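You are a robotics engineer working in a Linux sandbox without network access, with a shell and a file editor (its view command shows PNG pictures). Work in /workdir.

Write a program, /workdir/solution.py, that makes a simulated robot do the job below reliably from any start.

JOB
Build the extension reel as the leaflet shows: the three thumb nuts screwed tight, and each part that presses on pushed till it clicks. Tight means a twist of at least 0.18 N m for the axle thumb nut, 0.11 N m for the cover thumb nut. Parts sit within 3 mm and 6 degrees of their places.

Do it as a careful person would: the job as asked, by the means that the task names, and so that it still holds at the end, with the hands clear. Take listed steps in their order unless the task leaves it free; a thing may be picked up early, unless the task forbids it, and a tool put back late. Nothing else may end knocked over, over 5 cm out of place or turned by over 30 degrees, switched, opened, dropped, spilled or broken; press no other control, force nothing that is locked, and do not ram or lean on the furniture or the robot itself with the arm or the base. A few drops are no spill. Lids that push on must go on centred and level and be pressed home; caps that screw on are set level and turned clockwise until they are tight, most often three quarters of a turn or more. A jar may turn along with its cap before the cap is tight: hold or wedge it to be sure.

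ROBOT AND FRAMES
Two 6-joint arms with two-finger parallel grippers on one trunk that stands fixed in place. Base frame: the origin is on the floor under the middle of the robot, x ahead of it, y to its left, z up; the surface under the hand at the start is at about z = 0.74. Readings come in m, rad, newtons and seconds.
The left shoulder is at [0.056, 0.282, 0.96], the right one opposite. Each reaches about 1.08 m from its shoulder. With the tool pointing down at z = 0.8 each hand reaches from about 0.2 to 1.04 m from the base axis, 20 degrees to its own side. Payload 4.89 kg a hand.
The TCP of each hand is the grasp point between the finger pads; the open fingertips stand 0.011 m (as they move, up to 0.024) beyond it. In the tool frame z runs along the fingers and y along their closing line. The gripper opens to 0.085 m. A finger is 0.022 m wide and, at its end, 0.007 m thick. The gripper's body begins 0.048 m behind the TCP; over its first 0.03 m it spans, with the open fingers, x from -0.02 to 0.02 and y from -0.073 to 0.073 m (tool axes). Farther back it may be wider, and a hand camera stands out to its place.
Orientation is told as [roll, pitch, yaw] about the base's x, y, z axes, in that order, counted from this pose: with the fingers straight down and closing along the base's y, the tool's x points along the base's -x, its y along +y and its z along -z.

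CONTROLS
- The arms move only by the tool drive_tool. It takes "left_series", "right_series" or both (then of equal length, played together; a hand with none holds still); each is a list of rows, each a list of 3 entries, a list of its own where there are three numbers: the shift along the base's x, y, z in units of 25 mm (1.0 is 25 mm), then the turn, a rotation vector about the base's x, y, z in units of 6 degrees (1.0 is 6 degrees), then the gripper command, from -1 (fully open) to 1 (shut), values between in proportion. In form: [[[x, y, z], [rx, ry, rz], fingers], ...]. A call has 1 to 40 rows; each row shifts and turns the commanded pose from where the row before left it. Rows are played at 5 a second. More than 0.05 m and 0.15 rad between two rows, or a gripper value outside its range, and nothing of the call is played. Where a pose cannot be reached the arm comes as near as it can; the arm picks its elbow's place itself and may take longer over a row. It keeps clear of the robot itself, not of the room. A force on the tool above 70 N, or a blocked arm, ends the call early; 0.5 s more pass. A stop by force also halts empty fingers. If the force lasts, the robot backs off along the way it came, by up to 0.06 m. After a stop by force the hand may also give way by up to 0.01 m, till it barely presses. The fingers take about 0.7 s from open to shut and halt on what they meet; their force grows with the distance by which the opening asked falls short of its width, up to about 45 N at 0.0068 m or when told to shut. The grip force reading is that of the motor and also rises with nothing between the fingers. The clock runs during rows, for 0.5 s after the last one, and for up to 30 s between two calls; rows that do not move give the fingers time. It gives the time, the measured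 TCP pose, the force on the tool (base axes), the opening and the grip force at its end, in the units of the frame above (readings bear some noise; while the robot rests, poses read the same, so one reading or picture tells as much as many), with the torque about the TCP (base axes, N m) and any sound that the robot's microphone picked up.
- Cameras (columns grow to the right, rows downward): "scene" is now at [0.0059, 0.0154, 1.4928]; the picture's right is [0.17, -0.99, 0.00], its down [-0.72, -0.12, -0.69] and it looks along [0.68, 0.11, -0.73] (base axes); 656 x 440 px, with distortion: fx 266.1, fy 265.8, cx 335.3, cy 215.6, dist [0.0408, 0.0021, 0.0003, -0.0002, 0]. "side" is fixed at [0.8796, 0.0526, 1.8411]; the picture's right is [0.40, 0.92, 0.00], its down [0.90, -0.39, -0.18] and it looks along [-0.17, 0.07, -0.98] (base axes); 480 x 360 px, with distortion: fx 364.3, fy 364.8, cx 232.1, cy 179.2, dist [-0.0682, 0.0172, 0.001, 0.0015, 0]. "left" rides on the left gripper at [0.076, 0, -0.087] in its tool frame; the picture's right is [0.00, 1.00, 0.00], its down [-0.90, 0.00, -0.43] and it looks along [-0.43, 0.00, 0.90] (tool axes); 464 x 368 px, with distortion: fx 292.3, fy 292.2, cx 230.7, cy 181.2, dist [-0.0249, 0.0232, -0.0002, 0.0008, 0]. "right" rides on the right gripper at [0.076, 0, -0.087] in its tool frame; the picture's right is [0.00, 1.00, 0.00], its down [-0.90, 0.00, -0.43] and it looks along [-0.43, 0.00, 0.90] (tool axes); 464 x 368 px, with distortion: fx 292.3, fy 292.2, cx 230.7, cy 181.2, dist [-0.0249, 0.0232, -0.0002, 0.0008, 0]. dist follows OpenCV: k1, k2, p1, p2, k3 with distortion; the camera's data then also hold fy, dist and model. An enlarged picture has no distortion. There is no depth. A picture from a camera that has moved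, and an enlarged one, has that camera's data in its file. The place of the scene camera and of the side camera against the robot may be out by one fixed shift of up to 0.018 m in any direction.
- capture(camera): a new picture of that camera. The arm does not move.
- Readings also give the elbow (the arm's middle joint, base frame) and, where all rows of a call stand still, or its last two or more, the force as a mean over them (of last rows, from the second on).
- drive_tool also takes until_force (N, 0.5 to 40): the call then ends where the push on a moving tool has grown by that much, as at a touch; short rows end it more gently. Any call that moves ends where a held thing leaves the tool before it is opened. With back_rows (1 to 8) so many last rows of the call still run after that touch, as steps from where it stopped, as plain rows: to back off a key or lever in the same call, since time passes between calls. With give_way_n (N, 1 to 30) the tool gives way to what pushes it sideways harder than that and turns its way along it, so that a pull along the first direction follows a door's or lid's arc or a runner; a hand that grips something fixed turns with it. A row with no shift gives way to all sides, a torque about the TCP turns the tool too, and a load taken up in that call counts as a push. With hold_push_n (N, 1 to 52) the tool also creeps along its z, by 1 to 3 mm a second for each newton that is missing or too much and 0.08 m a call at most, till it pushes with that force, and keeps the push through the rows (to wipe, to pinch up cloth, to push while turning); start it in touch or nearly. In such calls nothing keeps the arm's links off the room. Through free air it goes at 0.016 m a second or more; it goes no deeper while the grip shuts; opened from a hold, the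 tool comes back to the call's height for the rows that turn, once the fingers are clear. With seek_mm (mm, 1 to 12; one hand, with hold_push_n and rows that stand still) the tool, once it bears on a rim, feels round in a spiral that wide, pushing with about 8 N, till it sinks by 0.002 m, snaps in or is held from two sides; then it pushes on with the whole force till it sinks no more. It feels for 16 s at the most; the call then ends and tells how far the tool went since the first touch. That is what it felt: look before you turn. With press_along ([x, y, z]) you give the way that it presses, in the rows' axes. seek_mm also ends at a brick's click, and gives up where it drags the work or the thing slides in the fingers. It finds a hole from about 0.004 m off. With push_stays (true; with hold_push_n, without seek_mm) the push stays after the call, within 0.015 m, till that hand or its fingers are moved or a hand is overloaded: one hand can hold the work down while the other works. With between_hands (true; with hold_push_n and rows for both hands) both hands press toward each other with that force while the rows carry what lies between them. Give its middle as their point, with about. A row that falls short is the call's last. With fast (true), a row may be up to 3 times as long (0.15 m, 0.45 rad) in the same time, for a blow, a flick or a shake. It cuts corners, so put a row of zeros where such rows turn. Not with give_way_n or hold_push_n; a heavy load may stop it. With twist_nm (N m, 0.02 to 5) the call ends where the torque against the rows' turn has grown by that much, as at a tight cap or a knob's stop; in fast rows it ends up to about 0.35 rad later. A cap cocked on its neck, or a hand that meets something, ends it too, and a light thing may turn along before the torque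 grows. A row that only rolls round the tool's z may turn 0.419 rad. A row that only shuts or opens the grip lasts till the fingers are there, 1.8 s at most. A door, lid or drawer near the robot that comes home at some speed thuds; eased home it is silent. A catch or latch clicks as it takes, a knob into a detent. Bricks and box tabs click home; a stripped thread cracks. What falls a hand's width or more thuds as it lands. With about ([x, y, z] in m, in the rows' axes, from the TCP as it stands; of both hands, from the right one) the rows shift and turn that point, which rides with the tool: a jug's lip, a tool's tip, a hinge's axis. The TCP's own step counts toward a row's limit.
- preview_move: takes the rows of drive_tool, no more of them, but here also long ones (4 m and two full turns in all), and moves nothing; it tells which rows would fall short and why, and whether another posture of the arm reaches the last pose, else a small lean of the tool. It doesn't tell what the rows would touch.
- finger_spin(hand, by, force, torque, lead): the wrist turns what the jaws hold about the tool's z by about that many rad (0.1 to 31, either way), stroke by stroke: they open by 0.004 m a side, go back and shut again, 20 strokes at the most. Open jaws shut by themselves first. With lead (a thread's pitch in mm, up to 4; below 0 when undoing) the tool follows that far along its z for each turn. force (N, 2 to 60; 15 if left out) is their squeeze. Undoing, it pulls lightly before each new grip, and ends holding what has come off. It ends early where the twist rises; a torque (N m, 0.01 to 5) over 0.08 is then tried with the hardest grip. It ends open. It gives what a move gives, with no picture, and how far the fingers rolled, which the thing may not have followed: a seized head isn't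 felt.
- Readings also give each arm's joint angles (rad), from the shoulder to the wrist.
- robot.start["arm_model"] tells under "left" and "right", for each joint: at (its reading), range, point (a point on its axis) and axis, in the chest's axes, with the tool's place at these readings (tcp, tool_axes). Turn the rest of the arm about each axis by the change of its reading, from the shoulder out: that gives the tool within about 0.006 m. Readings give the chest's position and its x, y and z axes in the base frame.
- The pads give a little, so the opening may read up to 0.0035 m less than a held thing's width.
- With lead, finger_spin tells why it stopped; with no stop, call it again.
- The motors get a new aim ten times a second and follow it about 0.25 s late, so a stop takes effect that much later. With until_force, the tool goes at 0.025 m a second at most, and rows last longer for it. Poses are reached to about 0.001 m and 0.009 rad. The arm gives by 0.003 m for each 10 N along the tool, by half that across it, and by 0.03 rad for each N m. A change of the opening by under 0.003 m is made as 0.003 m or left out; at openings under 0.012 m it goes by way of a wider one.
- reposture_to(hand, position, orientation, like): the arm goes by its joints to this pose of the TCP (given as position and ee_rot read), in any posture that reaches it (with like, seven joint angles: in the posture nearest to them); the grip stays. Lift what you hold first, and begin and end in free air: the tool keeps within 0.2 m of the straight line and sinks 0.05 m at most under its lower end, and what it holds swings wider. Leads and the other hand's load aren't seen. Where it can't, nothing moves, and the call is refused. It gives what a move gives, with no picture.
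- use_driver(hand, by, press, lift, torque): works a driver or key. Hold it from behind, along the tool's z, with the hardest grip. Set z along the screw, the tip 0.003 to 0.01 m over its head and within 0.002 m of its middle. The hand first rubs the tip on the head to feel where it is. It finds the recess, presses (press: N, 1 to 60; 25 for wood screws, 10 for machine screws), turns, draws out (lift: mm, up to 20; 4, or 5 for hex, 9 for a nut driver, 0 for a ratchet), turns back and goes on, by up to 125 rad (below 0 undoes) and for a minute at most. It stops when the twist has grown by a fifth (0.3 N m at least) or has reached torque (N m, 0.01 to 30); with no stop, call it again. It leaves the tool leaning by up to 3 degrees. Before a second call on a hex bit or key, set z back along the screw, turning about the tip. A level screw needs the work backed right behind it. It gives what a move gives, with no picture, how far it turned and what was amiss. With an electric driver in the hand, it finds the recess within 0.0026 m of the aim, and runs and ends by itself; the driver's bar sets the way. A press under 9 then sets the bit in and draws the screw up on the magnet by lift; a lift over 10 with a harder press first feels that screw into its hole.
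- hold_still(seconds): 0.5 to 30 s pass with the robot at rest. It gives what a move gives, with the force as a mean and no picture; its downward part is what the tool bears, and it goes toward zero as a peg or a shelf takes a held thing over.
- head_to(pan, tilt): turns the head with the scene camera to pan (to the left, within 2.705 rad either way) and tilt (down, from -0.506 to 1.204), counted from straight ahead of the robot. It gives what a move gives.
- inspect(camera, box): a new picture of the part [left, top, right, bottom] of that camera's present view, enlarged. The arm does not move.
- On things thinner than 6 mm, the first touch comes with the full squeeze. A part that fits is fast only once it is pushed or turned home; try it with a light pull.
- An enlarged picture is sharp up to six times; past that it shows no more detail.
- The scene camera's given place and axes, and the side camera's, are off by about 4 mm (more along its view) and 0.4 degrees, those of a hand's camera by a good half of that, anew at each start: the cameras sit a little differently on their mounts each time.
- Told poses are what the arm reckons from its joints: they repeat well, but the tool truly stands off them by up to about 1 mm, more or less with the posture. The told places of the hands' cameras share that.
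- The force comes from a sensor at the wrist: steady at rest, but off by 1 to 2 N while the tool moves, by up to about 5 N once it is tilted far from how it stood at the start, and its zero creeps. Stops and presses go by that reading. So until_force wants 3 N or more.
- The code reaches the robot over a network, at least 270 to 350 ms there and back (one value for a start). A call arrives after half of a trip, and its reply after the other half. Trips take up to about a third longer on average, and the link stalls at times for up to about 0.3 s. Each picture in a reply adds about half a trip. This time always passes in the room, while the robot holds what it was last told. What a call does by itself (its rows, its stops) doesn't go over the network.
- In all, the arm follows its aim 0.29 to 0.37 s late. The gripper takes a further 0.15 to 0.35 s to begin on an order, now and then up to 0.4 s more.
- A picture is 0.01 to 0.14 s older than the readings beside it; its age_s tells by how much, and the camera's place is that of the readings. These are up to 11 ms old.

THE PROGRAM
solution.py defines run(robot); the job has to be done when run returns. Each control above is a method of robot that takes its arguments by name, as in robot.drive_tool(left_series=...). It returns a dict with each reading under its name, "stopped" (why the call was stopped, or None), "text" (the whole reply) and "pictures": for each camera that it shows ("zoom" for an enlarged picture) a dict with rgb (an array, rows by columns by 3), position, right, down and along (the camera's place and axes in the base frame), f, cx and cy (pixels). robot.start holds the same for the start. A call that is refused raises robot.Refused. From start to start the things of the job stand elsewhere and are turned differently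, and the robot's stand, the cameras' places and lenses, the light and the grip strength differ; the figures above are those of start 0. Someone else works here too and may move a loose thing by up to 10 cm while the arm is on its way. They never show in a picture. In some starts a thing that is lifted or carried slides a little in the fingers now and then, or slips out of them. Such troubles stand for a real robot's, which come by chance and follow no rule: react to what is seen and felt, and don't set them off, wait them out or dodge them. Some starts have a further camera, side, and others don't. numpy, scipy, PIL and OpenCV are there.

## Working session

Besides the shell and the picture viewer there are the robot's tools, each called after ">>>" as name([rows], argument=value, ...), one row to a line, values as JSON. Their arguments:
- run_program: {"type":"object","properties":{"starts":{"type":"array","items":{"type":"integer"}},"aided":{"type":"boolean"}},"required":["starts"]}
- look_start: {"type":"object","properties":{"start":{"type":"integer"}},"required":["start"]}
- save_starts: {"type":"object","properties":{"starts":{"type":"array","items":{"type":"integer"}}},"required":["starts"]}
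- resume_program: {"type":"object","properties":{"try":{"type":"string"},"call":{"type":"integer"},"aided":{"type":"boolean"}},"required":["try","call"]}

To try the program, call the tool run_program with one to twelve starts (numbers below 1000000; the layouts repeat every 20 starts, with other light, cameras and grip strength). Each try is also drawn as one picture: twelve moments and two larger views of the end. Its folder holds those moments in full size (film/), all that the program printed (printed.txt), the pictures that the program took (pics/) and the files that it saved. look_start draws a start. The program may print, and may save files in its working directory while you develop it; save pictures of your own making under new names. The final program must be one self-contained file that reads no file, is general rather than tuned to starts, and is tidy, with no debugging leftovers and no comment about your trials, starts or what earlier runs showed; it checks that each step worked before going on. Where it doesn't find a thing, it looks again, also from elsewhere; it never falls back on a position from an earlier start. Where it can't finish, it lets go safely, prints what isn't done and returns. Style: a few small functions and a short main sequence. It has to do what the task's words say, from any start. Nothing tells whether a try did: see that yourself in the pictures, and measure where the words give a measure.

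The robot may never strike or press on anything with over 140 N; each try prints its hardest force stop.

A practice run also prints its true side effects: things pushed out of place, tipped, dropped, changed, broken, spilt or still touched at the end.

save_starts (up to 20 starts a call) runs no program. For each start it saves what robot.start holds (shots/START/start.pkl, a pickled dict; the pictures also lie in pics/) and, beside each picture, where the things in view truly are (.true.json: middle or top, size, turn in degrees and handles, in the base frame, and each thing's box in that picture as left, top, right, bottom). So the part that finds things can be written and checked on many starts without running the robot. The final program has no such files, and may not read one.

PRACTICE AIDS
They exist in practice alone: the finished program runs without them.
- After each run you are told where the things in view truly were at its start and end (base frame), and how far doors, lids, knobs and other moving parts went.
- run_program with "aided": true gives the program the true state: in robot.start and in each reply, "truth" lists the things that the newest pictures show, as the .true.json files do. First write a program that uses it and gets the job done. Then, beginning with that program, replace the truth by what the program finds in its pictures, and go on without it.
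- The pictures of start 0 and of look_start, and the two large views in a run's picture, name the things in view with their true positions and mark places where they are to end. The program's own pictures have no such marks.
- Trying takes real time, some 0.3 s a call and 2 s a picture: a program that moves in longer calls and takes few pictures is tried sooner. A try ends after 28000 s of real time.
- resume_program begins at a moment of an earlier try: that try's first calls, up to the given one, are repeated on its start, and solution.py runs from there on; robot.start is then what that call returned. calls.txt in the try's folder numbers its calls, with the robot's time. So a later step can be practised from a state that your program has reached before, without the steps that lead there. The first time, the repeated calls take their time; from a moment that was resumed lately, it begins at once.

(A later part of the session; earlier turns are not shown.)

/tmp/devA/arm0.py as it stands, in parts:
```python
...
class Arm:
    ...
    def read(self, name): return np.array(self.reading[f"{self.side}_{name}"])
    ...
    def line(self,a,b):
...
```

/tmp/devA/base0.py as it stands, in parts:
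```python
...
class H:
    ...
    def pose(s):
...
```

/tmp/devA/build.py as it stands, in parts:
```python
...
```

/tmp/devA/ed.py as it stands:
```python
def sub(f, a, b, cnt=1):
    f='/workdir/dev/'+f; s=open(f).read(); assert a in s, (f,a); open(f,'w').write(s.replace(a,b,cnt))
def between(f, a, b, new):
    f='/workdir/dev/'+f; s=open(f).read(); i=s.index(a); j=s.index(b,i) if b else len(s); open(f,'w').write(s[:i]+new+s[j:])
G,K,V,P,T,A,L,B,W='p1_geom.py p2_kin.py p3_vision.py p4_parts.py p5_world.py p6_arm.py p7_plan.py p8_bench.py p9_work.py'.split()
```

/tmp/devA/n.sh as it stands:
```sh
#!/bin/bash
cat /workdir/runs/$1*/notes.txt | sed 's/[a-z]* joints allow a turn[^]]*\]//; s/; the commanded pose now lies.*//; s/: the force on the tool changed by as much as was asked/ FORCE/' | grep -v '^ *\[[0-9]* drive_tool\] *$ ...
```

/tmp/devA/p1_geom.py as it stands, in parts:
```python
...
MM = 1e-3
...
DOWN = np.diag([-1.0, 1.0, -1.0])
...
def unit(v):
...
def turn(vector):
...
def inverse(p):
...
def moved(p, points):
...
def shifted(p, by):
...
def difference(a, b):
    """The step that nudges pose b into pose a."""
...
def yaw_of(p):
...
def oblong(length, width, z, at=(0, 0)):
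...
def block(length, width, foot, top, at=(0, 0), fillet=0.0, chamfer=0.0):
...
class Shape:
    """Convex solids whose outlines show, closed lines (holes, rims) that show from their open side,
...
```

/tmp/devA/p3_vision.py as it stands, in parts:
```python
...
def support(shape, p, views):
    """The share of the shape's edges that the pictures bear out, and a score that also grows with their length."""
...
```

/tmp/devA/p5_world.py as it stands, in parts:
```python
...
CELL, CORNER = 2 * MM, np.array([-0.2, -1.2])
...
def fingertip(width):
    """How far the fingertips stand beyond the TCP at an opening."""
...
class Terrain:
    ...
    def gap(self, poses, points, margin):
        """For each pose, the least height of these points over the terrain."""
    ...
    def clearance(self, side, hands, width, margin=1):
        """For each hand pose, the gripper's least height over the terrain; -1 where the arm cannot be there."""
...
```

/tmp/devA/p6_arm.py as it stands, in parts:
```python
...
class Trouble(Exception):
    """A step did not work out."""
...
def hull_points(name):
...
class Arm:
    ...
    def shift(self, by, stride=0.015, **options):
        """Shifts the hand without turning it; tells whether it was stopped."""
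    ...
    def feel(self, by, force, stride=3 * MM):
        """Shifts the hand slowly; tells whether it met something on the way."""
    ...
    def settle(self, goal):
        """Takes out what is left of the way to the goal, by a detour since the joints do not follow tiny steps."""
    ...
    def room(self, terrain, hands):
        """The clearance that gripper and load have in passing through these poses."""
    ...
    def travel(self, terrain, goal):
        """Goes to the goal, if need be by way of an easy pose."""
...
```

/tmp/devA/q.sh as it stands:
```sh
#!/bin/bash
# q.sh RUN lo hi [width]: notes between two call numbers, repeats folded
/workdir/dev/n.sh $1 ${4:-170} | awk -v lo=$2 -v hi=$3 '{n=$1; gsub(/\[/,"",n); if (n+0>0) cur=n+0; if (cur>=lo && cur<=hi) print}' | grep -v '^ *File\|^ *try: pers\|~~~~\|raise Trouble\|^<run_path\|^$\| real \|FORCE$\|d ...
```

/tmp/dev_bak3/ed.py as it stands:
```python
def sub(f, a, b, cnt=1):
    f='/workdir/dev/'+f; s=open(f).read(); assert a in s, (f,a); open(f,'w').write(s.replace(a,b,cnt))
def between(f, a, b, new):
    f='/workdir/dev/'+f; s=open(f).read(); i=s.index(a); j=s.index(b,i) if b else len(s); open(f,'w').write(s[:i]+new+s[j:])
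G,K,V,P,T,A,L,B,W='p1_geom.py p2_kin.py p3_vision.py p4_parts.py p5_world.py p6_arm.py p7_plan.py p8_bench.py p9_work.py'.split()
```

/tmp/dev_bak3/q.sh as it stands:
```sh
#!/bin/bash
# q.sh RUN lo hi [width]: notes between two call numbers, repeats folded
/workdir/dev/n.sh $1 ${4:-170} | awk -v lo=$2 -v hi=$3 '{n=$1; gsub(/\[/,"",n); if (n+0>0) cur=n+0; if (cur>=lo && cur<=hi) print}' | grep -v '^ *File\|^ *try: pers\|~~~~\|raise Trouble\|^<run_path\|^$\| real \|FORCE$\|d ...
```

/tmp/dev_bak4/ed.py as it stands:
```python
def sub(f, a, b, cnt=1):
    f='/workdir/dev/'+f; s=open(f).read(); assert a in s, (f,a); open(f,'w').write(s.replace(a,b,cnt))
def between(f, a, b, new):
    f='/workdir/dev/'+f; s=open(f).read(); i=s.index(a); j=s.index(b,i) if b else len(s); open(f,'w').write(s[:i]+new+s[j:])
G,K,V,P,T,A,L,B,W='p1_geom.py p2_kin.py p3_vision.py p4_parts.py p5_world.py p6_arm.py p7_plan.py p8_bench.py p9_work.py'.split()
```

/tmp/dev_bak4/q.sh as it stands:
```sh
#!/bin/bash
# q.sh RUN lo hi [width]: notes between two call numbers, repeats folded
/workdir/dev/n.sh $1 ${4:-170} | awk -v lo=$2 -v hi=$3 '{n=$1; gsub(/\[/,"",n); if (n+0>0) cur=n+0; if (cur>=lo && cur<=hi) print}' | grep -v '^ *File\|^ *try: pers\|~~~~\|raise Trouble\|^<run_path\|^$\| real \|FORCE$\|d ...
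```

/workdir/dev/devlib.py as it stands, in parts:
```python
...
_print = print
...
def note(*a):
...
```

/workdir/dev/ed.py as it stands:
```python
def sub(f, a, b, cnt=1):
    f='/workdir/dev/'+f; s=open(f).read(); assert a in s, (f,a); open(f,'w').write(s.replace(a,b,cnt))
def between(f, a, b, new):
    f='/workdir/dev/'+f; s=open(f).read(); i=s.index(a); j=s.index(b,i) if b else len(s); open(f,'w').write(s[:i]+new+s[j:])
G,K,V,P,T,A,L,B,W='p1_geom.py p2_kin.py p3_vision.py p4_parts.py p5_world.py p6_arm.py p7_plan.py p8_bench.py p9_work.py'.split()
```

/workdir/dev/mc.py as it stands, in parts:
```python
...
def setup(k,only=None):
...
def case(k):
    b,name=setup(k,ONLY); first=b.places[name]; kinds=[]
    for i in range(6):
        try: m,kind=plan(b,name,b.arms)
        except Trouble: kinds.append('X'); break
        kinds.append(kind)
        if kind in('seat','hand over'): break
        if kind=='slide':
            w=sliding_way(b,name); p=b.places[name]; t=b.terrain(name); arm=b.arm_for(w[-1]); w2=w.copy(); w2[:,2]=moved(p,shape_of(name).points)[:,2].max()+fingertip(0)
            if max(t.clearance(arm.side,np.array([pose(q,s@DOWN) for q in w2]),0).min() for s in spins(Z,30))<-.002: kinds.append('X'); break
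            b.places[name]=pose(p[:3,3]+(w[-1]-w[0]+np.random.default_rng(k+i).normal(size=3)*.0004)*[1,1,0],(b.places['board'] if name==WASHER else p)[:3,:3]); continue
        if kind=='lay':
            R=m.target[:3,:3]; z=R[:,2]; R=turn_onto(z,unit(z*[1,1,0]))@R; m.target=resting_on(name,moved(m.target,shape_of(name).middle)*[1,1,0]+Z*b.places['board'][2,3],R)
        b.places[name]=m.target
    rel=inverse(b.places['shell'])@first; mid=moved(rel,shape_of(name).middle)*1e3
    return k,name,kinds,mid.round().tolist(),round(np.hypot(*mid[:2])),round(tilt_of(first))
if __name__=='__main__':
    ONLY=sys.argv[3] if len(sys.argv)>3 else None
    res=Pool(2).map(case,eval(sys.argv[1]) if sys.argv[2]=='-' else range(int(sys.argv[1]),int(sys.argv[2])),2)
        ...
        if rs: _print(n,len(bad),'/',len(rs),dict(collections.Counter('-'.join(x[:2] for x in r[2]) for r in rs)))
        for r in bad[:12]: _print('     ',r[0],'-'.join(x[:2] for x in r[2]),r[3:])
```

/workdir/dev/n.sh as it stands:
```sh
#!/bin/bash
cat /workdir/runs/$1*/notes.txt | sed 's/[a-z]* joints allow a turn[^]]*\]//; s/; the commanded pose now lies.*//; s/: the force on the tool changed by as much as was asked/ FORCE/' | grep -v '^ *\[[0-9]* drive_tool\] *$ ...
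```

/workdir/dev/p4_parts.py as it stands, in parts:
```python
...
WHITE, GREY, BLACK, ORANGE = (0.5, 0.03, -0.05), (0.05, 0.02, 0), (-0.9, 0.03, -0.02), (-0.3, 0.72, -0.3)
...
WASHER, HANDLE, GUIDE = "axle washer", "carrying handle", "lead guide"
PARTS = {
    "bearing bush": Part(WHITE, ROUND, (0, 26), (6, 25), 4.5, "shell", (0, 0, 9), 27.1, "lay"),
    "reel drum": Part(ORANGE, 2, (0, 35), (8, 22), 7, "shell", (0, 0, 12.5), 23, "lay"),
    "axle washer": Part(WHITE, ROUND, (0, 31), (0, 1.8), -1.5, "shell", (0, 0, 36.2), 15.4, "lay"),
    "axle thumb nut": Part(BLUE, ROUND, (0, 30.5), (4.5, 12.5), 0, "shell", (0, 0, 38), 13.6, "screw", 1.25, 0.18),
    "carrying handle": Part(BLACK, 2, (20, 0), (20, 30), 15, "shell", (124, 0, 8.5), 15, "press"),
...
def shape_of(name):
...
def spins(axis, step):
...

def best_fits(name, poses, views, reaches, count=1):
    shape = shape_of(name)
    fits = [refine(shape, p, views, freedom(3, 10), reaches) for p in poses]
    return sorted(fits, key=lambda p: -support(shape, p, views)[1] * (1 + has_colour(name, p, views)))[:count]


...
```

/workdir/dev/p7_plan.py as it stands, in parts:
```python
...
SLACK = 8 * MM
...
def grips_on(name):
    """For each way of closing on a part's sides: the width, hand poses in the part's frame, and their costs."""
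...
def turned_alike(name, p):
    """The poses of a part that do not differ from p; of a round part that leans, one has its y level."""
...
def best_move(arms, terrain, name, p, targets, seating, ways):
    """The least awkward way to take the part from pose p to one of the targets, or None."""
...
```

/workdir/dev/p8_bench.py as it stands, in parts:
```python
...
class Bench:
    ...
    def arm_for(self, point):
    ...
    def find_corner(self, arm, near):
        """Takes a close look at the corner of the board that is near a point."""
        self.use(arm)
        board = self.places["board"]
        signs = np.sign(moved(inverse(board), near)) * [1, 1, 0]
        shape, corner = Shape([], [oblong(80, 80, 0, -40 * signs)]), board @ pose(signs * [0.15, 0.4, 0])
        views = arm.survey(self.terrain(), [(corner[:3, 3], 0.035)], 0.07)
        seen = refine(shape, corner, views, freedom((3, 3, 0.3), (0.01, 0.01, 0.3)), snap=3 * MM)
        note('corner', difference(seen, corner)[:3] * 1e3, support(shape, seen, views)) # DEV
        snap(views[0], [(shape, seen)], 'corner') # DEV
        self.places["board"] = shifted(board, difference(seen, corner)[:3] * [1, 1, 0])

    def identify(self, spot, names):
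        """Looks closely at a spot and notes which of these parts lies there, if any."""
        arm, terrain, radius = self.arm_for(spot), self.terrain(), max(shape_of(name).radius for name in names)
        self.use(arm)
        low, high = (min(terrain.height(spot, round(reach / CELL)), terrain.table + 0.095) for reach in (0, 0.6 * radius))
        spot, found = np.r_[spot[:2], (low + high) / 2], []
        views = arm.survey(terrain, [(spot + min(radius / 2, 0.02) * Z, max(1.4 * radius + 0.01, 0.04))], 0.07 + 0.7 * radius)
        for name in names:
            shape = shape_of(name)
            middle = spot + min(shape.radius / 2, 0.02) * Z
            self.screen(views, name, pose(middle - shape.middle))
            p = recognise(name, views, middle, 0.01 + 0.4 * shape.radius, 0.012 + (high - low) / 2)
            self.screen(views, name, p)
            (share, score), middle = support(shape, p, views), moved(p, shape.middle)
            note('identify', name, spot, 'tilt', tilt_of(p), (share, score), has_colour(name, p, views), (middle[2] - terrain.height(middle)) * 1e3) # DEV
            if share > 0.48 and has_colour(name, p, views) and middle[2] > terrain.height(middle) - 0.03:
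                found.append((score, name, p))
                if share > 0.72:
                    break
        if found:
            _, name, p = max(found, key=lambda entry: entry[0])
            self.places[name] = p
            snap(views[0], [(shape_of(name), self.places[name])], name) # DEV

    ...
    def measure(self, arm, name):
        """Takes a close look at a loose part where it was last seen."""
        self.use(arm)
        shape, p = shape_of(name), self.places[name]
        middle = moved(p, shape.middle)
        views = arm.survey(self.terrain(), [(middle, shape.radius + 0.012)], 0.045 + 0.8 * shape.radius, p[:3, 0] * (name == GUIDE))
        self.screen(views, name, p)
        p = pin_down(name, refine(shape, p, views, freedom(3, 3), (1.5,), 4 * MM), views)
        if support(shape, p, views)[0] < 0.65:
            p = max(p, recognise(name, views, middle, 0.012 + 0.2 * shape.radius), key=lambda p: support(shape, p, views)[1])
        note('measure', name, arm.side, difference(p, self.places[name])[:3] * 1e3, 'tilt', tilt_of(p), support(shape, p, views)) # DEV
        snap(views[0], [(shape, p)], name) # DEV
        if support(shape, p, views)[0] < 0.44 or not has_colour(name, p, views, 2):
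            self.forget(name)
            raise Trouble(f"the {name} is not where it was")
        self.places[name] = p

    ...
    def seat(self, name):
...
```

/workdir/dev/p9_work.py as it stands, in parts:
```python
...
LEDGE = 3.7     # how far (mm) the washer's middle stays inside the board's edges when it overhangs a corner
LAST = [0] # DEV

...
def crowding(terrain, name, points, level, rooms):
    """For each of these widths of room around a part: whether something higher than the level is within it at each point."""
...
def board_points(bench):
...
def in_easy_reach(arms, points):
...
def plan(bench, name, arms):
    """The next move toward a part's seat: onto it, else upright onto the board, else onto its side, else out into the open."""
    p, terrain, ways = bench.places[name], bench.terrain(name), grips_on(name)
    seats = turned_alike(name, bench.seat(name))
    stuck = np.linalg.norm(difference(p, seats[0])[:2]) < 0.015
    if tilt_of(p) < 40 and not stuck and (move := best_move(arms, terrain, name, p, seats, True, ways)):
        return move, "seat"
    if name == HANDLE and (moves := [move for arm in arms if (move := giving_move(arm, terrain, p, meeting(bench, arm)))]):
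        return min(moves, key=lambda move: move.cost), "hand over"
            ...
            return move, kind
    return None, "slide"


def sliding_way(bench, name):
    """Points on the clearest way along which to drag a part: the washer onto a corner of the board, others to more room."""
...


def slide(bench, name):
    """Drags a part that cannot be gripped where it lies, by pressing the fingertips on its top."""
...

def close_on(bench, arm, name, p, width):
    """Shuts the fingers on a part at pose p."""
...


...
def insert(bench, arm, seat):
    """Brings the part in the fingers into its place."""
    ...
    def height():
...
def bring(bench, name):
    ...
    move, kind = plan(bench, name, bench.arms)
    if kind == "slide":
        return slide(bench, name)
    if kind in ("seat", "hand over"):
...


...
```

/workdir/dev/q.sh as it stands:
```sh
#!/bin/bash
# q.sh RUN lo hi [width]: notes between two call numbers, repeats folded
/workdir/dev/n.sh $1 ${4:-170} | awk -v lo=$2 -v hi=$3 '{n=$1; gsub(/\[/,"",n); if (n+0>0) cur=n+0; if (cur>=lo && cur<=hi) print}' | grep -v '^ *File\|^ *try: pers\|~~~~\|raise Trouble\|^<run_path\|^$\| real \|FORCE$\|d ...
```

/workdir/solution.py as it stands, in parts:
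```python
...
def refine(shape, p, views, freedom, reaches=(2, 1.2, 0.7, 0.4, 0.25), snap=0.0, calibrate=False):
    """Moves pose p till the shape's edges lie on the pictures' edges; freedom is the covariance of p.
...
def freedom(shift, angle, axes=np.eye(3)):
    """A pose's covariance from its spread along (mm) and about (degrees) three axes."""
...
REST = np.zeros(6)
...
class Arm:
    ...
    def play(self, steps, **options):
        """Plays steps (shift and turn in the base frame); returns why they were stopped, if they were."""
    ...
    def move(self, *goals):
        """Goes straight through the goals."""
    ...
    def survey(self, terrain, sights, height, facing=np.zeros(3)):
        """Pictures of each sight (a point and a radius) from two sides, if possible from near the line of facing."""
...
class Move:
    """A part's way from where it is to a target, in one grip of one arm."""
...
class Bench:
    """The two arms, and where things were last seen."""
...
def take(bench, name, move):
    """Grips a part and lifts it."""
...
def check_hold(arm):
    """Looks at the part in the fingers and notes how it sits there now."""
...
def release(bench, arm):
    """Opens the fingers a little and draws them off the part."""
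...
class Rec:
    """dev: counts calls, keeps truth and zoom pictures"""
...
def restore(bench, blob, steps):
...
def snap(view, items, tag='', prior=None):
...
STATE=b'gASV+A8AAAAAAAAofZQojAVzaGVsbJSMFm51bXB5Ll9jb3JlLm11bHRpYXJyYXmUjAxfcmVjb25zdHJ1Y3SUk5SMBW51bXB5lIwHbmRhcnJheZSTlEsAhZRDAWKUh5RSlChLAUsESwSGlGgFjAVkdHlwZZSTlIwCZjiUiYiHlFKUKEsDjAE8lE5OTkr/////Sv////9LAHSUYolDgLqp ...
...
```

```bash
cd /workdir/dev; export OMP_NUM_THREADS=1; cp -r /workdir/dev /tmp/dev_bak5; python3 - <<'EOF'
from ed import *
between(W,'def sliding_way(','def close_on(','''def push_goals(bench, name, terrain, start):
    """Where to push a part, best first: the washer toward a corner of the board and then onto it, others to more room."""
    def toil(a, b):
        ways = np.linspace(a, b, 40, axis=-2)
        return (0.3 + np.tensordot([30, 3], crowding(terrain, name, ways, start[2], (-5 * MM, 5 * MM)), 1)).mean(-1) * np.linalg.norm(b - a, axis=-1)

    if name == WASHER:
        corners = moved(bench.places["board"], oblong(300 - 2 * LEDGE, 800 - 2 * LEDGE, 0))
        goals = np.vstack([corners[np.linalg.norm(corners - start, axis=1) < 0.07], board_points(bench)])
        awkward = [0.4, 0.1] @ crowding(terrain, name, corners, start[2], (0.02, 0.04)) + 2 * ~in_easy_reach(bench.arms, corners)
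        costs = (1.5 * toil(goals[:, None], corners) + awkward).min(1)
    else:
        goals = start + [spin @ X * far for spin in spins(Z, 15) for far in (0.015, 0.03, 0.05)]
        costs = [0.3, 0.2, 0.1] @ crowding(terrain, name, goals, start[2], (0.005, 0.015, 0.03)) + (terrain.height(goals) < start[2] - 3 * MM)
    return goals[np.argsort(costs + toil(start, goals) + 9 * (np.linalg.norm((goals - start)[:, :2], axis=1) < 1.5 * MM))[:200]]


def best_push(bench, name, arms):
    """A straight push with the shut fingers for which there is room: the arm, its pose against the part, and the way."""
    p, terrain = bench.places[name], bench.terrain(name)
    points = moved(p, shape_of(name).points)
    start = np.r_[moved(p, shape_of(name).middle)[:2], points[:, 2].min()]
    for goal, arm, quarter in itertools.product(push_goals(bench, name, terrain, start), arms, QUARTERS):
        way = (goal - start) * [1, 1, 0]
        behind = unit(way) * (((points - start) @ unit(way)).min() - (11, 7)[quarter % 2] * MM)
        hand = pose(start + behind + fingertip(0) * Z, turn(Z * (np.arctan2(way[1], way[0]) + quarter * np.pi / 2)) @ DOWN)
        hands = [shifted(hand, step) for step in np.linspace(-SLACK * unit(way), way, 30)]
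        if terrain.height(hands[0][:3, 3]) > start[2] - 2 * MM and terrain.clearance(arm.side, hands, 0).min() > -1.5 * MM:
            return arm, hand, way
    raise Trouble(f"the {name} can be neither gripped nor pushed where it lies")


def push_aside(bench, name):
    """Pushes a part that cannot be gripped where it lies along the surface."""
    middle = moved(bench.places[name], shape_of(name).middle)
    arm, _, way = best_push(bench, name, sorted(bench.arms, key=lambda arm: arm is not bench.arm_for(middle)))
    if name == WASHER:
        bench.find_corner(arm, middle + way)
    bench.measure(arm, name)
    _, hand, way = best_push(bench, name, [arm])
    note('PUSH', name, arm.side, hand[:3, 3] * 1e3, way * 1e3, np.degrees(yaw_of(hand @ pose(rotation=DOWN)))) # DEV
    above = shifted(hand, 0.04 * Z - SLACK * unit(way))
    arm.opening = 0.0
    arm.travel(bench.terrain(), above)
    arm.settle(above)
    if arm.feel(-0.034 * Z, 5, 5 * MM) or not arm.feel(-0.012 * Z, 3, MM):
        raise Trouble(f"the fingertips found no footing beside the {name}")
    arm.feel((hand[:3, 3] + way - arm.hand[:3, 3]) * [1, 1, 0], 10, 5 * MM)
    note('  pushed', (arm.hand[:3, 3] - hand[:3, 3] - way) * 1e3, arm.read('contact_force')) # DEV
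    bench.places[name] = shifted(bench.places[name], (arm.hand[:3, 3] - hand[:3, 3]) * [1, 1, 0])
    arm.shift(0.05 * Z - SLACK * unit(way))


''')
sub(W,'LAST = [0] # DEV','QUARTERS = (0, 2, 1, 3) # DEV\nLAST = [0] # DEV')
sub(W,'return None, "slide"','return None, "push"')
sub(W,'''    if kind == "slide":
        return slide(bench, name)''','''    if kind == "push":
        return push_aside(bench, name)''')
sub(B,'''        signs = np.sign(moved(inverse(board), near)) * [1, 1, 0]
        shape, corner = Shape([], [oblong(80, 80, 0, -40 * signs)]), board @ pose(signs * [0.15, 0.4, 0])
''','''        signs = np.sign(moved(inverse(board), near))[:2]
        shape = Shape([block(120, 120, -12, -1, -60 * signs)], [oblong(120, 120, 0, -64 * signs)])
        corner = board @ pose([*signs * [0.15, 0.4], 0])
''')
sub(B,'''        self.places["board"] = shifted(board, difference(seen, corner)[:3] * [1, 1, 0])''','''        if support(shape, seen, views)[0] > 0.5:
            self.places["board"] = shifted(board, difference(seen, corner)[:3] * [1, 1, 0])''')
sub(B,'if share > 0.48 and has_colour','if share > least_share(name) and has_colour')
sub(B,'if support(shape, p, views)[0] < 0.44 or not','if support(shape, p, views)[0] < least_share(name) - 0.04 or not')
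sub(P,'def best_fits(','''def least_share(name):
    """How much of a loose part's edges has to show; of a white one more, since its colour tells little."""
    return 0.64 if PARTS[name].tint == WHITE else 0.48


def best_fits(''')
s=open('mc.py').read()
i=s.index("        if kind=='slide':"); j=s.index("        if kind=='lay':")
s=s[:i]+'''        if kind=='push':
            try: arm,hand,way=best_push(b,name,b.arms)
            except Trouble: kinds.append('X'); break
            b.places[name]=shifted(b.places[name],way+np.random.default_rng(k+i).normal(size=3)*.0005*[1,1,0]); continue
'''+s[j:]
open('mc.py','w').write(s.replace('range(6)','range(9)'))
EOF
time python3 mc.py 0 60 "axle washer"
```

```text
axle washer 16 / 60 {'pu-pu-se': 29, 'pu-X': 7, 'pu-pu-X': 4, 'pu-pu-pu-se': 10, 'pu-pu-pu-X': 1, 'pu-pu-pu-pu-pu-pu-X': 1, 'pu-se': 1, 'pu-pu-pu-pu-pu-pu-pu-pu-X': 1, 'pu-pu-pu-pu-se': 4, 'pu-pu-pu-pu-pu-pu-pu-X': 1, 'pu-pu-pu-pu-pu-pu-pu-pu-pu': 1}
      1 pu-X ([-16.0, 31.0, 16.0], 35, 0)
      2 pu-pu-X ([44.0, 336.0, 1.0], 339, 0)
      6 pu-pu-pu-X ([-68.0, 195.0, 1.0], 207, 0)
      9 pu-pu-X ([-71.0, 98.0, 1.0], 121, 0)
      17 pu-pu-pu-pu-pu-pu-X ([-48.0, 216.0, 1.0], 221, 0)
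      22 pu-X ([39.0, 110.0, 1.0], 117, 0)
      26 pu-pu-pu-pu-pu-pu-pu-pu-X ([20.0, 134.0, 1.0], 136, 0)
      34 pu-X ([59.0, 97.0, 1.0], 114, 0)
      37 pu-X ([23.0, 114.0, 1.0], 116, 0)
      41 pu-X ([-66.0, 98.0, 1.0], 118, 0)
      43 pu-pu-X ([-9.0, 115.0, 1.0], 115, 0)
      45 pu-pu-X ([23.0, 115.0, 1.0], 117, 0)
real	1m1.073s
user	1m47.901s
sys	0m4.945s
```

```bash
cd /workdir/dev; export OMP_NUM_THREADS=1; cat > t18.py <<'EOF'
import sys; sys.path.insert(0,'/workdir/dev')
src=open('/workdir/dev/mc.py').read(); exec(src[:src.index("if __name__=='__main__':\n    ONLY")])
ims=[]
for k in eval(sys.argv[1]):
    b,name=setup(k,sys.argv[2] if len(sys.argv)>2 else None); tr=[]
    for i in range(8):
        tr.append(moved(b.places[name],shape_of(name).middle))
        m,kind=plan(b,name,b.arms)
        if kind!='push': break
        try: arm,hand,way=best_push(b,name,b.arms)
        except Trouble: kind='X'; break
        b.places[name]=shifted(b.places[name],way+np.random.default_rng(k+i).normal(size=3)*.0005*[1,1,0])
    _print(k,name,kind,[(moved(inverse(b.places['board']),q)[:2]*1e3).round(1).tolist() for q in tr])
    t=b.terrain(name); im=cv2.applyColorMap(np.clip((t.heights-.735)*4000,0,255).astype(np.uint8),cv2.COLORMAP_JET); im=cv2.resize(im,None,fx=2,fy=2,interpolation=0)
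    px=[tuple(np.round((q[:2]-CORNER)/CELL*2).astype(int).tolist()) for q in tr]
    for a,c in zip(px,px[1:]): cv2.line(im,a,c,(255,255,255))
    for a in px: cv2.circle(im,a,int(shape_of(name).radius*1e3),(255,255,255))
    c=np.round((b.places['board'][:2,3]-CORNER)/CELL*2).astype(int); im=im[c[1]-150:c[1]+470,c[0]-220:c[0]+220].copy(); cv2.putText(im,str(k),(5,20),0,.7,(255,255,255)); ims.append(im[:,:,::-1])
put(ims,4,s=.85)
EOF
python3 t18.py "[2,6,9,17,22,26,34,43]" "axle washer"
```

```text
2 axle washer X [[55.1, 332.2], [46.1, 359.7]]
6 axle washer X [[-14.2, 216.0], [-114.5, 340.9], [-146.3, 396.4]]
9 axle washer X [[-58.8, 109.9], [-46.4, 100.1]]
17 axle washer X [[-32.4, 220.2], [92.6, 360.2], [68.8, 339.4], [91.8, 360.5], [68.8, 340.6], [69.2, 360.8]]
22 axle washer X [[41.4, 97.9]]
26 axle washer X [[-10.6, 117.1], [-93.0, 118.5], [-91.4, 120.4], [-115.6, 200.1], [-115.2, 300.0], [-114.2, 320.4], [-115.2, 340.1], [-145.8, 396.7]]
34 axle washer X [[31.8, 101.6]]
43 axle washer X [[-3.7, 120.0], [0.1, 100.3]]
```

View /workdir/a.png

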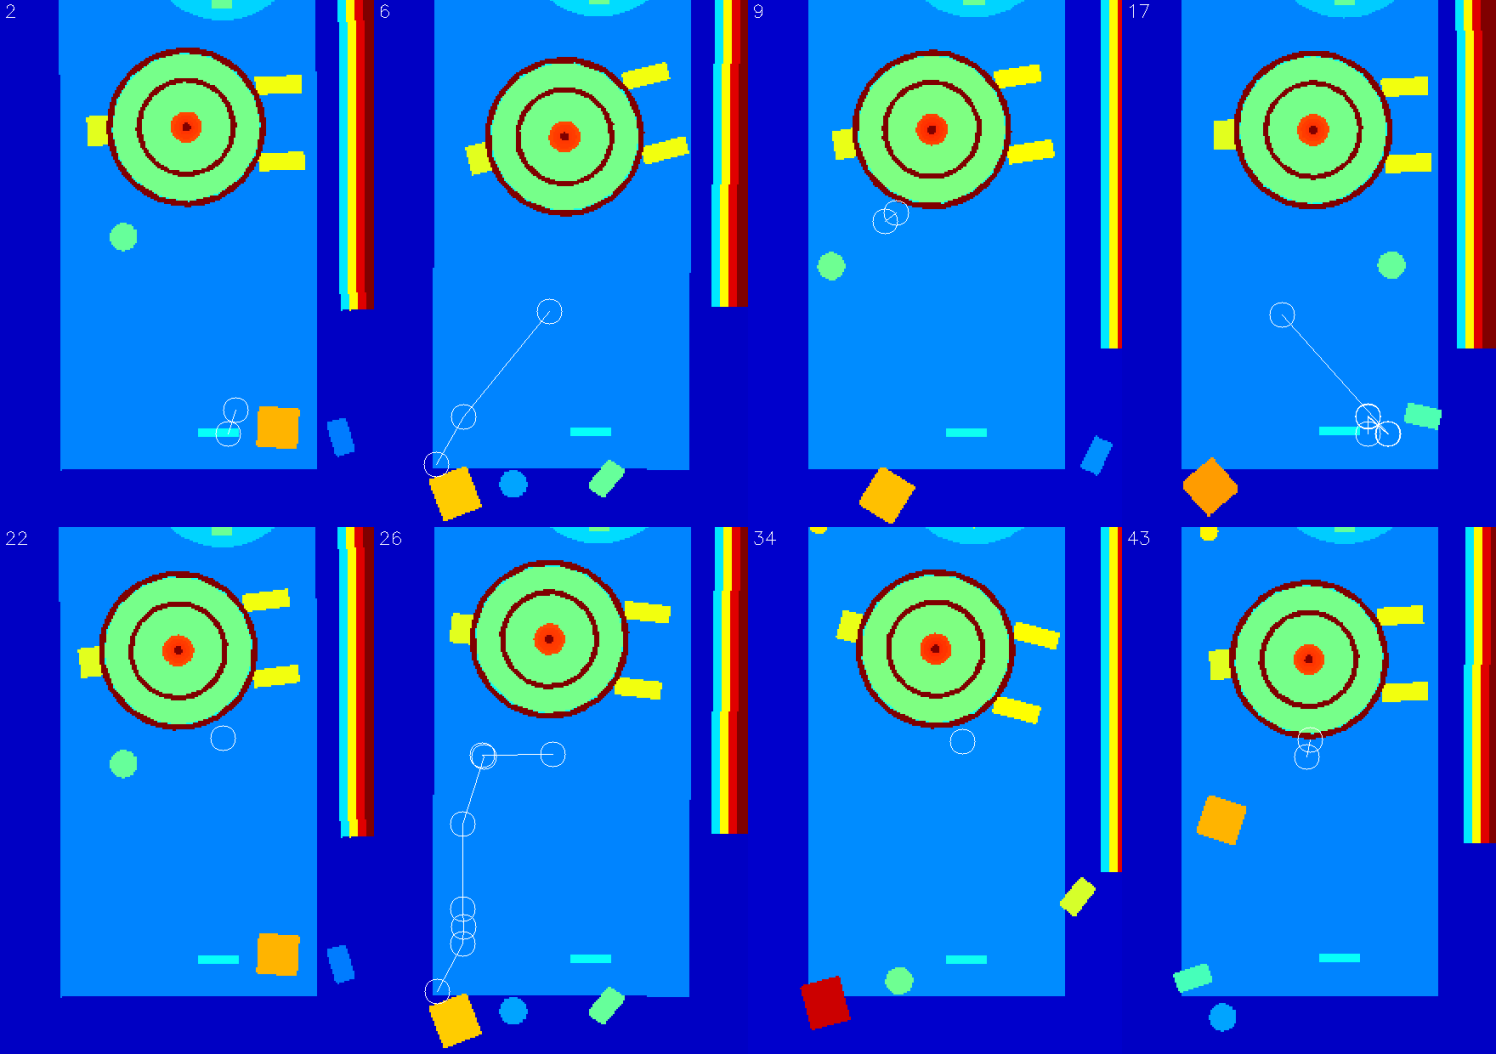

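```bash
cd /workdir/dev; export OMP_NUM_THREADS=1; cat > exp9.py <<'EOF'


def run(robot):
    robot = Rec(robot); bench = Bench(robot); restore(bench, STATE, {})
    arm = bench.arms[0]; bench.places[WASHER] = pose([0.776, 0.24, 0.752])
    bench.measure(arm, WASHER)
    board = bench.places['board']
    edge = board @ pose([-0.15, 0.31, 0])
    shape = Shape([block(120, 200, -12, -1, (60, 0))], [oblong(120, 200, 0, (64, 0))])
    views = arm.survey(bench.terrain(), [(edge[:3, 3], 0.025)], 0.06)
    seen = refine(shape, edge, views, freedom((3, 0.01, 0.3), (0.01, 0.01, 0.3)), snap=3 * MM)
    note('edge', seen[:3, 3] * 1e3, difference(seen, edge)[:3] * 1e3, support(shape, seen, views)); snap(views[0], [(shape, seen)], 'edge')
    ex = seen[0, 3]
    def push(goal, quarter):
        p = bench.places[WASHER]; way = (goal - p[:3, 3]) * [1, 1, 0]
        hand = pose(p[:3, 3] - unit(way) * (15.5 + (11, 7)[quarter % 2]) * MM + fingertip(0) * Z, turn(Z * (np.arctan2(way[1], way[0]) + quarter * np.pi / 2)) @ DOWN)
        above = shifted(hand, 0.04 * Z - SLACK * unit(way)); arm.opening = 0.0
        arm.travel(bench.terrain(), above); arm.settle(above)
        arm.feel(-0.034 * Z, 5, 5 * MM); arm.feel(-0.012 * Z, 3, MM)
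        arm.feel((hand[:3, 3] + way - arm.hand[:3, 3]) * [1, 1, 0], 10, 5 * MM)
        note('  pushed', quarter, (arm.hand[:3, 3] - hand[:3, 3] - way) * 1e3, arm.read('contact_force'))
        bench.places[WASHER] = shifted(p, (arm.hand[:3, 3] - hand[:3, 3]) * [1, 1, 0])
        arm.shift(0.05 * Z - SLACK * unit(way))
        bench.measure(arm, WASHER); note('WASHER', bench.places[WASHER][:3, 3] * 1e3, ex * 1e3)
    push(np.array([ex + 0.03, 0.24, 0]), 1)
    for off in (14.5, 16.5, 18.5):
        push(np.array([ex + 0.0025, 0.24, 0]), 2)
        p = bench.places[WASHER]; p = pose(p[:3, 3]); width = 2 * np.sqrt(15.5 ** 2 - (off - 11) ** 2) * MM
        grip = pose([-off * MM, 0, -1.5 * MM + fingertip(width)], DOWN)
        try:
            take(bench, WASHER, Move(0, arm, width, grip, p, p))
            for k in range(3):
                check_hold(arm); note('HELD', off, arm.held[:3, 3] * 1e3, arm.width * 1e3)
                arm.shift(0.1 * Y * (-1) ** k, 0.03); arm.play([REST] * 30)
            target = pose([ex + 0.03, 0.24, p[2, 3]])
            arm.move(shifted(target, 0.02 * Z) @ inverse(arm.held)); arm.feel(-0.022 * Z, 3, 2 * MM); release(bench, arm)
            bench.measure(arm, WASHER)
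        except Trouble as e:
            note('TROUBLE', off, e); return
EOF
python3 build.py exp9 ../runs/017_start68/state_180.pkl; sed -i 's/^STATE_N=180/STATE_N=233/' ../solution.py
```

```text
1952 lines
```

>>> resume_program(try="017_start68", call=233)

```text
start 68: the program crashed; ended at 605 s after 21 calls; force stops 0; side effects: none; picture: runs/023_start68/film.png
truly, at the start (base frame, m): bearing bush middle [0.63, 0.269, 0.765], turned -150.0 degrees; reel drum middle [0.793, 0.15, 0.781], turned -90.0 degrees; axle washer middle [0.783, 0.287, 0.761], turned -90.0 degrees; drum cover middle [0.788, -0.295, 0.763], turned -90.0 degrees; axle thumb nut middle [0.61, 0.337, 0.754], turned -169.0 degrees; lead guide middle [0.801, 0.356, 0.746], turned 48.0 degrees; cover thumb nut middle [0.603, -0.266, 0.764], turned 102.0 degrees; cover thumb nut middle [0.861, -0.492, 0.75], turned -179.0 degrees; thermal cutout middle [0.676, -0.501, 0.748], turned -47.0 degrees; reset button middle [0.888, -0.41, 0.758], turned 105.0 degrees; socket module middle [0.645, 0.14, 0.766], turned -170.0 degrees; crank grip middle [0.717, -0.502, 0.75], turned -162.0 degrees; carrying handle middle [0.616, -0.362, 0.762], turned -141.0 degrees; reel shell middle [0.753, -0.07, 0.778], turned -90.0 degrees; reel parts board middle [0.748, -0.07, 0.755], turned -90.0 degrees
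truly, at the end (base frame, m): bearing bush middle [0.743, -0.07, 0.774], turned -167.0 degrees; reel drum middle [0.743, -0.07, 0.793], turned -89.0 degrees; axle washer middle [0.776, 0.24, 0.753], turned -117.0 degrees; drum cover middle [0.788, -0.295, 0.763], turned -90.0 degrees; axle thumb nut middle [0.61, 0.337, 0.754], turned -169.0 degrees; lead guide middle [0.801, 0.356, 0.746], turned 48.0 degrees; cover thumb nut middle [0.603, -0.266, 0.764], turned 102.0 degrees; cover thumb nut middle [0.861, -0.492, 0.75], turned -179.0 degrees; thermal cutout middle [0.676, -0.501, 0.748], turned -47.0 degrees; reset button middle [0.888, -0.41, 0.758], turned 105.0 degrees; socket module middle [0.645, 0.14, 0.766], turned -170.0 degrees; crank grip middle [0.717, -0.502, 0.75], turned -162.0 degrees; carrying handle middle [0.616, -0.362, 0.762], turned -141.0 degrees; reel shell middle [0.753, -0.07, 0.778], turned -90.0 degrees; reel parts board middle [0.748, -0.07, 0.755], turned -90.0 degrees
Traceback (most recent call last):
  File "solution.py", line 1938, in run
    push(np.array([ex + 0.03, 0.24, 0]), 1)
    ~~~~^^^^^^^^^^^^^^^^^^^^^^^^^^^^^^^^^^^
  File "solution.py", line 1937, in push
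    bench.measure(arm, WASHER); note('WASHER', bench.places[WASHER][:3, 3] * 1e3, ex * 1e3)
    ~~~~~~~~~~~~~^^^^^^^^^^^^^
  File "solution.py", line 1225, in measure
    raise Trouble(f"the {name} is not where it was")
<run_path>.Trouble: the axle washer is not where it was
```

```bash
cd /workdir/dev; ./q.sh 023_start68 0 500 220 | head -120
```

```text
240 564s measure axle washer left [ 0.07 1.7 -0.13] tilt 0.00 (0.93 587.03)
244 573s edge [598.75 239.43 751.65] [1.48 0. 0.04] (0.95 365.13)
249 595s pushed 1 [-0.94 -1.39 0.19] [0.4 1.1 0.3]
254 604s measure axle washer left [-22.69 13.12 -1.79] tilt 78.25 (0.55 207.19)
```

```bash
cd /workdir/dev; export OMP_NUM_THREADS=1; python3 - <<'EOF'
from ed import *
sub('exp9.py','def push(goal, quarter):','def push(goal, quarter, lean=0):')
sub('exp9.py',"        above = shifted(hand,","        hand = hand @ pose(fingertip(0) * Z) @ pose(rotation=turn(X * lean)) @ pose(-fingertip(0) * Z)\n        above = shifted(hand,")
sub('exp9.py',"    push(np.array([ex + 0.03, 0.24, 0]), 1)","    push(np.array([0.746, 0.24, 0]), 2, 0.25)\n    push(np.array([ex + 0.03, 0.24, 0]), 2)")
EOF
python3 build.py exp9 ../runs/017_start68/state_180.pkl; sed -i 's/^STATE_N=180/STATE_N=233/' ../solution.py
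```

```text
1954 lines
```

>>> resume_program(try="017_start68", call=233)

```text
start 68: the program crashed; ended at 602 s after 22 calls; force stops 0; side effects: none; picture: runs/024_start68/film.png
truly, at the start (base frame, m): bearing bush middle [0.63, 0.269, 0.765], turned -150.0 degrees; reel drum middle [0.793, 0.15, 0.781], turned -90.0 degrees; axle washer middle [0.783, 0.287, 0.761], turned -90.0 degrees; drum cover middle [0.788, -0.295, 0.763], turned -90.0 degrees; axle thumb nut middle [0.61, 0.337, 0.754], turned -169.0 degrees; lead guide middle [0.801, 0.356, 0.746], turned 48.0 degrees; cover thumb nut middle [0.603, -0.266, 0.764], turned 102.0 degrees; cover thumb nut middle [0.861, -0.492, 0.75], turned -179.0 degrees; thermal cutout middle [0.676, -0.501, 0.748], turned -47.0 degrees; reset button middle [0.888, -0.41, 0.758], turned 105.0 degrees; socket module middle [0.645, 0.14, 0.766], turned -170.0 degrees; crank grip middle [0.717, -0.502, 0.75], turned -162.0 degrees; carrying handle middle [0.616, -0.362, 0.762], turned -141.0 degrees; reel shell middle [0.753, -0.07, 0.778], turned -90.0 degrees; reel parts board middle [0.748, -0.07, 0.755], turned -90.0 degrees
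truly, at the end (base frame, m): bearing bush middle [0.743, -0.07, 0.774], turned -167.0 degrees; reel drum middle [0.743, -0.07, 0.793], turned -89.0 degrees; axle washer middle [0.774, 0.24, 0.753], turned -114.0 degrees; drum cover middle [0.788, -0.295, 0.763], turned -90.0 degrees; axle thumb nut middle [0.61, 0.337, 0.754], turned -169.0 degrees; lead guide middle [0.801, 0.356, 0.746], turned 48.0 degrees; cover thumb nut middle [0.603, -0.266, 0.764], turned 102.0 degrees; cover thumb nut middle [0.861, -0.492, 0.75], turned -179.0 degrees; thermal cutout middle [0.676, -0.501, 0.748], turned -47.0 degrees; reset button middle [0.888, -0.41, 0.758], turned 105.0 degrees; socket module middle [0.645, 0.14, 0.766], turned -170.0 degrees; crank grip middle [0.717, -0.502, 0.75], turned -162.0 degrees; carrying handle middle [0.616, -0.362, 0.762], turned -141.0 degrees; reel shell middle [0.753, -0.07, 0.778], turned -90.0 degrees; reel parts board middle [0.748, -0.07, 0.755], turned -90.0 degrees; red t-shirt middle [1.076, 0.387, 0.784], its own corners (two of the hem, then the upper outer ends) [[1.17, 0.396, 0.743], [1.066, 0.368, 0.742], [1.157, 0.516, 0.752], [1.145, 0.328, 0.741]], the middle of its top edge [0.966, 0.42, 0.745], 12% lying open
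Traceback (most recent call last):
  File "solution.py", line 1939, in run
    push(np.array([0.746, 0.24, 0]), 2, 0.25)
    ~~~~^^^^^^^^^^^^^^^^^^^^^^^^^^^^^^^^^^^^^
  File "solution.py", line 1938, in push
    bench.measure(arm, WASHER); note('WASHER', bench.places[WASHER][:3, 3] * 1e3, ex * 1e3)
    ~~~~~~~~~~~~~^^^^^^^^^^^^^
  File "solution.py", line 1225, in measure
    raise Trouble(f"the {name} is not where it was")
<run_path>.Trouble: the axle washer is not where it was
```

```bash
cd /workdir/dev; ./q.sh 024_start68 0 500 220 | head -120
```

```text
240 564s measure axle washer left [-0. 1.62 -0.01] tilt 0.00 (0.94 587.84)
244 573s edge [598.79 239.43 751.63] [1.53 0. 0.02] (0.95 364.67)
250 589s pushed 2 [0.64 0.34 2.29] [3.6 0.2 5.1]
255 601s measure axle washer left [12.75 -0.14 -1.68] tilt 84.84 (0.20 -45.27)
```

```bash
cd /workdir/dev; export OMP_NUM_THREADS=1; python3 - <<'EOF'
from ed import *
sub('exp9.py',"    push(np.array([0.746, 0.24, 0]), 2, 0.25)\n","    push(np.array([0.726, 0.2, 0]), 2)\n")
EOF
python3 build.py exp9 ../runs/017_start68/state_180.pkl; sed -i 's/^STATE_N=180/STATE_N=233/' ../solution.py
```

```text
1954 lines
```

>>> resume_program(try="017_start68", call=233)

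```text
start 68: the program ran to its end; ended at 665 s after 47 calls; force stops 0; side effects: none; picture: runs/025_start68/film.png
truly, at the start (base frame, m): bearing bush middle [0.63, 0.269, 0.765], turned -150.0 degrees; reel drum middle [0.793, 0.15, 0.781], turned -90.0 degrees; axle washer middle [0.783, 0.287, 0.761], turned -90.0 degrees; drum cover middle [0.788, -0.295, 0.763], turned -90.0 degrees; axle thumb nut middle [0.61, 0.337, 0.754], turned -169.0 degrees; lead guide middle [0.801, 0.356, 0.746], turned 48.0 degrees; cover thumb nut middle [0.603, -0.266, 0.764], turned 102.0 degrees; cover thumb nut middle [0.861, -0.492, 0.75], turned -179.0 degrees; thermal cutout middle [0.676, -0.501, 0.748], turned -47.0 degrees; reset button middle [0.888, -0.41, 0.758], turned 105.0 degrees; socket module middle [0.645, 0.14, 0.766], turned -170.0 degrees; crank grip middle [0.717, -0.502, 0.75], turned -162.0 degrees; carrying handle middle [0.616, -0.362, 0.762], turned -141.0 degrees; reel shell middle [0.753, -0.07, 0.778], turned -90.0 degrees; reel parts board middle [0.748, -0.07, 0.755], turned -90.0 degrees
truly, at the end (base frame, m): bearing bush middle [0.743, -0.07, 0.774], turned -167.0 degrees; reel drum middle [0.743, -0.07, 0.793], turned -89.0 degrees; axle washer middle [0.614, 0.24, 0.753], turned -118.0 degrees; drum cover middle [0.788, -0.295, 0.763], turned -90.0 degrees; axle thumb nut middle [0.61, 0.337, 0.754], turned -169.0 degrees; lead guide middle [0.801, 0.356, 0.746], turned 48.0 degrees; cover thumb nut middle [0.603, -0.266, 0.764], turned 102.0 degrees; cover thumb nut middle [0.861, -0.492, 0.75], turned -179.0 degrees; thermal cutout middle [0.676, -0.501, 0.748], turned -47.0 degrees; reset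 button middle [0.888, -0.41, 0.758], turned 105.0 degrees; socket module middle [0.645, 0.14, 0.766], turned -170.0 degrees; crank grip middle [0.717, -0.502, 0.75], turned -162.0 degrees; carrying handle middle [0.616, -0.362, 0.762], turned -141.0 degrees; reel shell middle [0.753, -0.07, 0.778], turned -90.0 degrees; reel parts board middle [0.748, -0.07, 0.755], turned -90.0 degrees
```

```bash
cd /workdir/dev; ./q.sh 025_start68 0 500 220 | head -120
```

```text
240 564s measure axle washer left [ 0.08 1.67 -0.07] tilt 0.00 (0.93 590.88)
244 573s edge [598.85 239.43 751.65] [1.58 0. 0.04] (0.94 363.47)
248 586s pushed 2 [-0.76 0.41 0.33] [0.1 0.5 0.1]
253 597s measure axle washer left [ 0.44 -0.23 0.2 ] tilt 0.00 (0.93 583.85)
253 597s WASHER [725.69 200.18 752.13] 598.85
257 612s pushed 2 [-1.43 0.73 -0.08] [0. 0.7 0.1]
262 623s measure axle washer left [-0.2 -0.43 -0.09] tilt 0.00 (0.92 542.32)
262 623s WASHER [627.22 240.31 752.04] 598.85
269 641s pushed 2 [-0.12 0.15 -0.52] [-0.3 0.9 -0.1]
274 653s measure axle washer left [0.25 0.81 0.16] tilt 0.00 (0.94 626.80)
274 653s WASHER [601.48 240.96 752.2 ] 598.85
276 657s pregrasp [-0.12 -0.12 -0.01] (0.92 304.88)
279 663s grip axle washer 30.20 20.50 0.0 [-0.9 0.7 0. ]
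280 665s TROUBLE 14.50 the fingers missed the axle washer
```

```bash
cd /workdir/dev; export OMP_NUM_THREADS=1; python3 - <<'EOF'
from ed import *
between(W,'def push_goals(','def push_aside(','''def corner_ways(bench, terrain, start):
    """Points to push the washer to, and what it takes from each to have it overhang a corner where it can be gripped."""
    corners = moved(bench.places["board"], oblong(300 - 2 * LEDGE, 800 - 2 * LEDGE, 0))
    points, seats = np.vstack([board_points(bench), corners]), turned_alike(WASHER, bench.seat(WASHER))
    moves = [best_move(bench.arms, terrain, WASHER, pose(corner), seats, True, grips_on(WASHER)) for corner in corners]
    costs = np.r_[np.full(len(points) - 4, np.inf), [0.3 * move.cost if move else np.inf for move in moves]]
    ways = points - points[:, None]
    lengths = np.linalg.norm(ways, axis=2) + 1e-9
    tracks = np.linspace(points[:, None] - 0.04 * ways / lengths[..., None], points, 30, axis=2)
    blocked = (terrain.height(tracks, 10) > start[2] + 3 * MM) | (terrain.height(tracks, 16) > start[2] + 0.036)
    steps = np.where(blocked.any(2), np.inf, 0.3 + lengths)
    steps[:, -4:][lengths[:, -4:] > 0.08] = np.inf
    for _ in range(4):
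        costs = np.minimum(costs, (steps + costs).min(1))
    costs[-4:][np.linalg.norm(corners - start, axis=1) > 0.085] = np.inf
    return points, costs


def roomy_ways(name, terrain, start):
    """Points to push a part to, and how cramped it is at each."""
    points = start + [spin @ X * far for spin in spins(Z, 10) for far in (0.015, 0.03, 0.05)]
    cramped = [0.3, 0.2, 0.1] @ crowding(terrain, name, points, start[2], (0.005, 0.015, 0.03))
    return points, cramped + (terrain.height(points) < start[2] - 3 * MM)


def best_push(bench, name, arms):
    """A straight push with the narrow side of the shut fingers: the arm, its pose against the part, and the way."""
    p, terrain = bench.places[name], bench.terrain(name)
    points = moved(p, hull_points(name))
    start = np.r_[moved(p, shape_of(name).middle)[:2], points[:, 2].min()]
    goals, costs = corner_ways(bench, terrain, start) if name == WASHER else roomy_ways(name, terrain, start)
    ways, points = (goals - start) * [1, 1, 0], points - start
    costs += 0.9 * np.linalg.norm(ways, axis=1)
    for way in ways[np.argsort(costs)[:np.isfinite(costs).sum()]]:
        steps = np.linspace(0, 1, 30)[:, None] * way
        if terrain.gap(np.array([pose(start + step) for step in steps]), points * [0.8, 0.8, 1], 0).min() < -2 * MM:
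            continue
        place = start + unit(way) * ((points @ unit(way)).min() - 11 * MM) + fingertip(0) * Z
        for arm, sense in itertools.product(arms, (-1, 1)):
            hand = pose(place, turn(Z * np.arctan2(*sense * way[1::-1])) @ DOWN)
            hands = [shifted(hand, step) for step in (-SLACK * unit(way), *steps)]
            if terrain.height(hands[0][:3, 3]) > start[2] - 2 * MM and terrain.clearance(arm.side, hands, 0, 0).min() > -1.5 * MM:
                return arm, hand, way
    raise Trouble(f"the {name} can be neither gripped nor pushed where it lies")


''')
sub(W,'QUARTERS = (0, 2, 1, 3) # DEV\n','')
EOF
time python3 mc.py 0 100 "axle washer"
```

```text
axle washer 30 / 100 {'pu-pu-se': 56, 'pu-X': 30, 'pu-pu-pu-se': 13, 'pu-se': 1}
      1 pu-X ([-16.0, 31.0, 16.0], 35, 0)
      2 pu-X ([44.0, 336.0, 1.0], 339, 0)
      8 pu-X ([-65.0, 105.0, 1.0], 124, 0)
      9 pu-X ([-71.0, 98.0, 1.0], 121, 0)
      17 pu-X ([-48.0, 216.0, 1.0], 221, 0)
      22 pu-X ([39.0, 110.0, 1.0], 117, 0)
      34 pu-X ([59.0, 97.0, 1.0], 114, 0)
      37 pu-X ([23.0, 114.0, 1.0], 116, 0)
      41 pu-X ([-66.0, 98.0, 1.0], 118, 0)
      42 pu-X ([46.0, 118.0, 1.0], 127, 0)
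      43 pu-X ([-9.0, 115.0, 1.0], 115, 0)
      45 pu-X ([23.0, 115.0, 1.0], 117, 0)
real	1m25.097s
user	2m14.268s
sys	0m23.529s
```

```bash
cd /workdir/dev; export OMP_NUM_THREADS=1; grep -n "def corner_ways\|def best_push\|def push_aside\|def roomy_ways" p9_work.py; sed -i 's/for r in bad\[:12\]/for r in bad[:40]/' mc.py; python3 t18.py "[2,8,17,42,57,77,97,62]" "axle washer"
```

```text
85:def corner_ways(bench, terrain, start):
103:def roomy_ways(name, terrain, start):
110:def best_push(bench, name, arms):
131:def push_aside(bench, name):
2 axle washer X [[55.1, 332.2]]
8 axle washer X [[-62.9, 105.7]]
17 axle washer X [[-32.4, 220.2]]
42 axle washer X [[35.2, 116.2]]
57 axle washer X [[28.5, 241.3]]
77 axle washer X [[44.1, 226.1]]
97 axle washer X [[-28.1, 116.5]]
62 axle washer seat [[-5.7, 238.9], [-115.5, 359.3], [-145.9, 397.5]]
```

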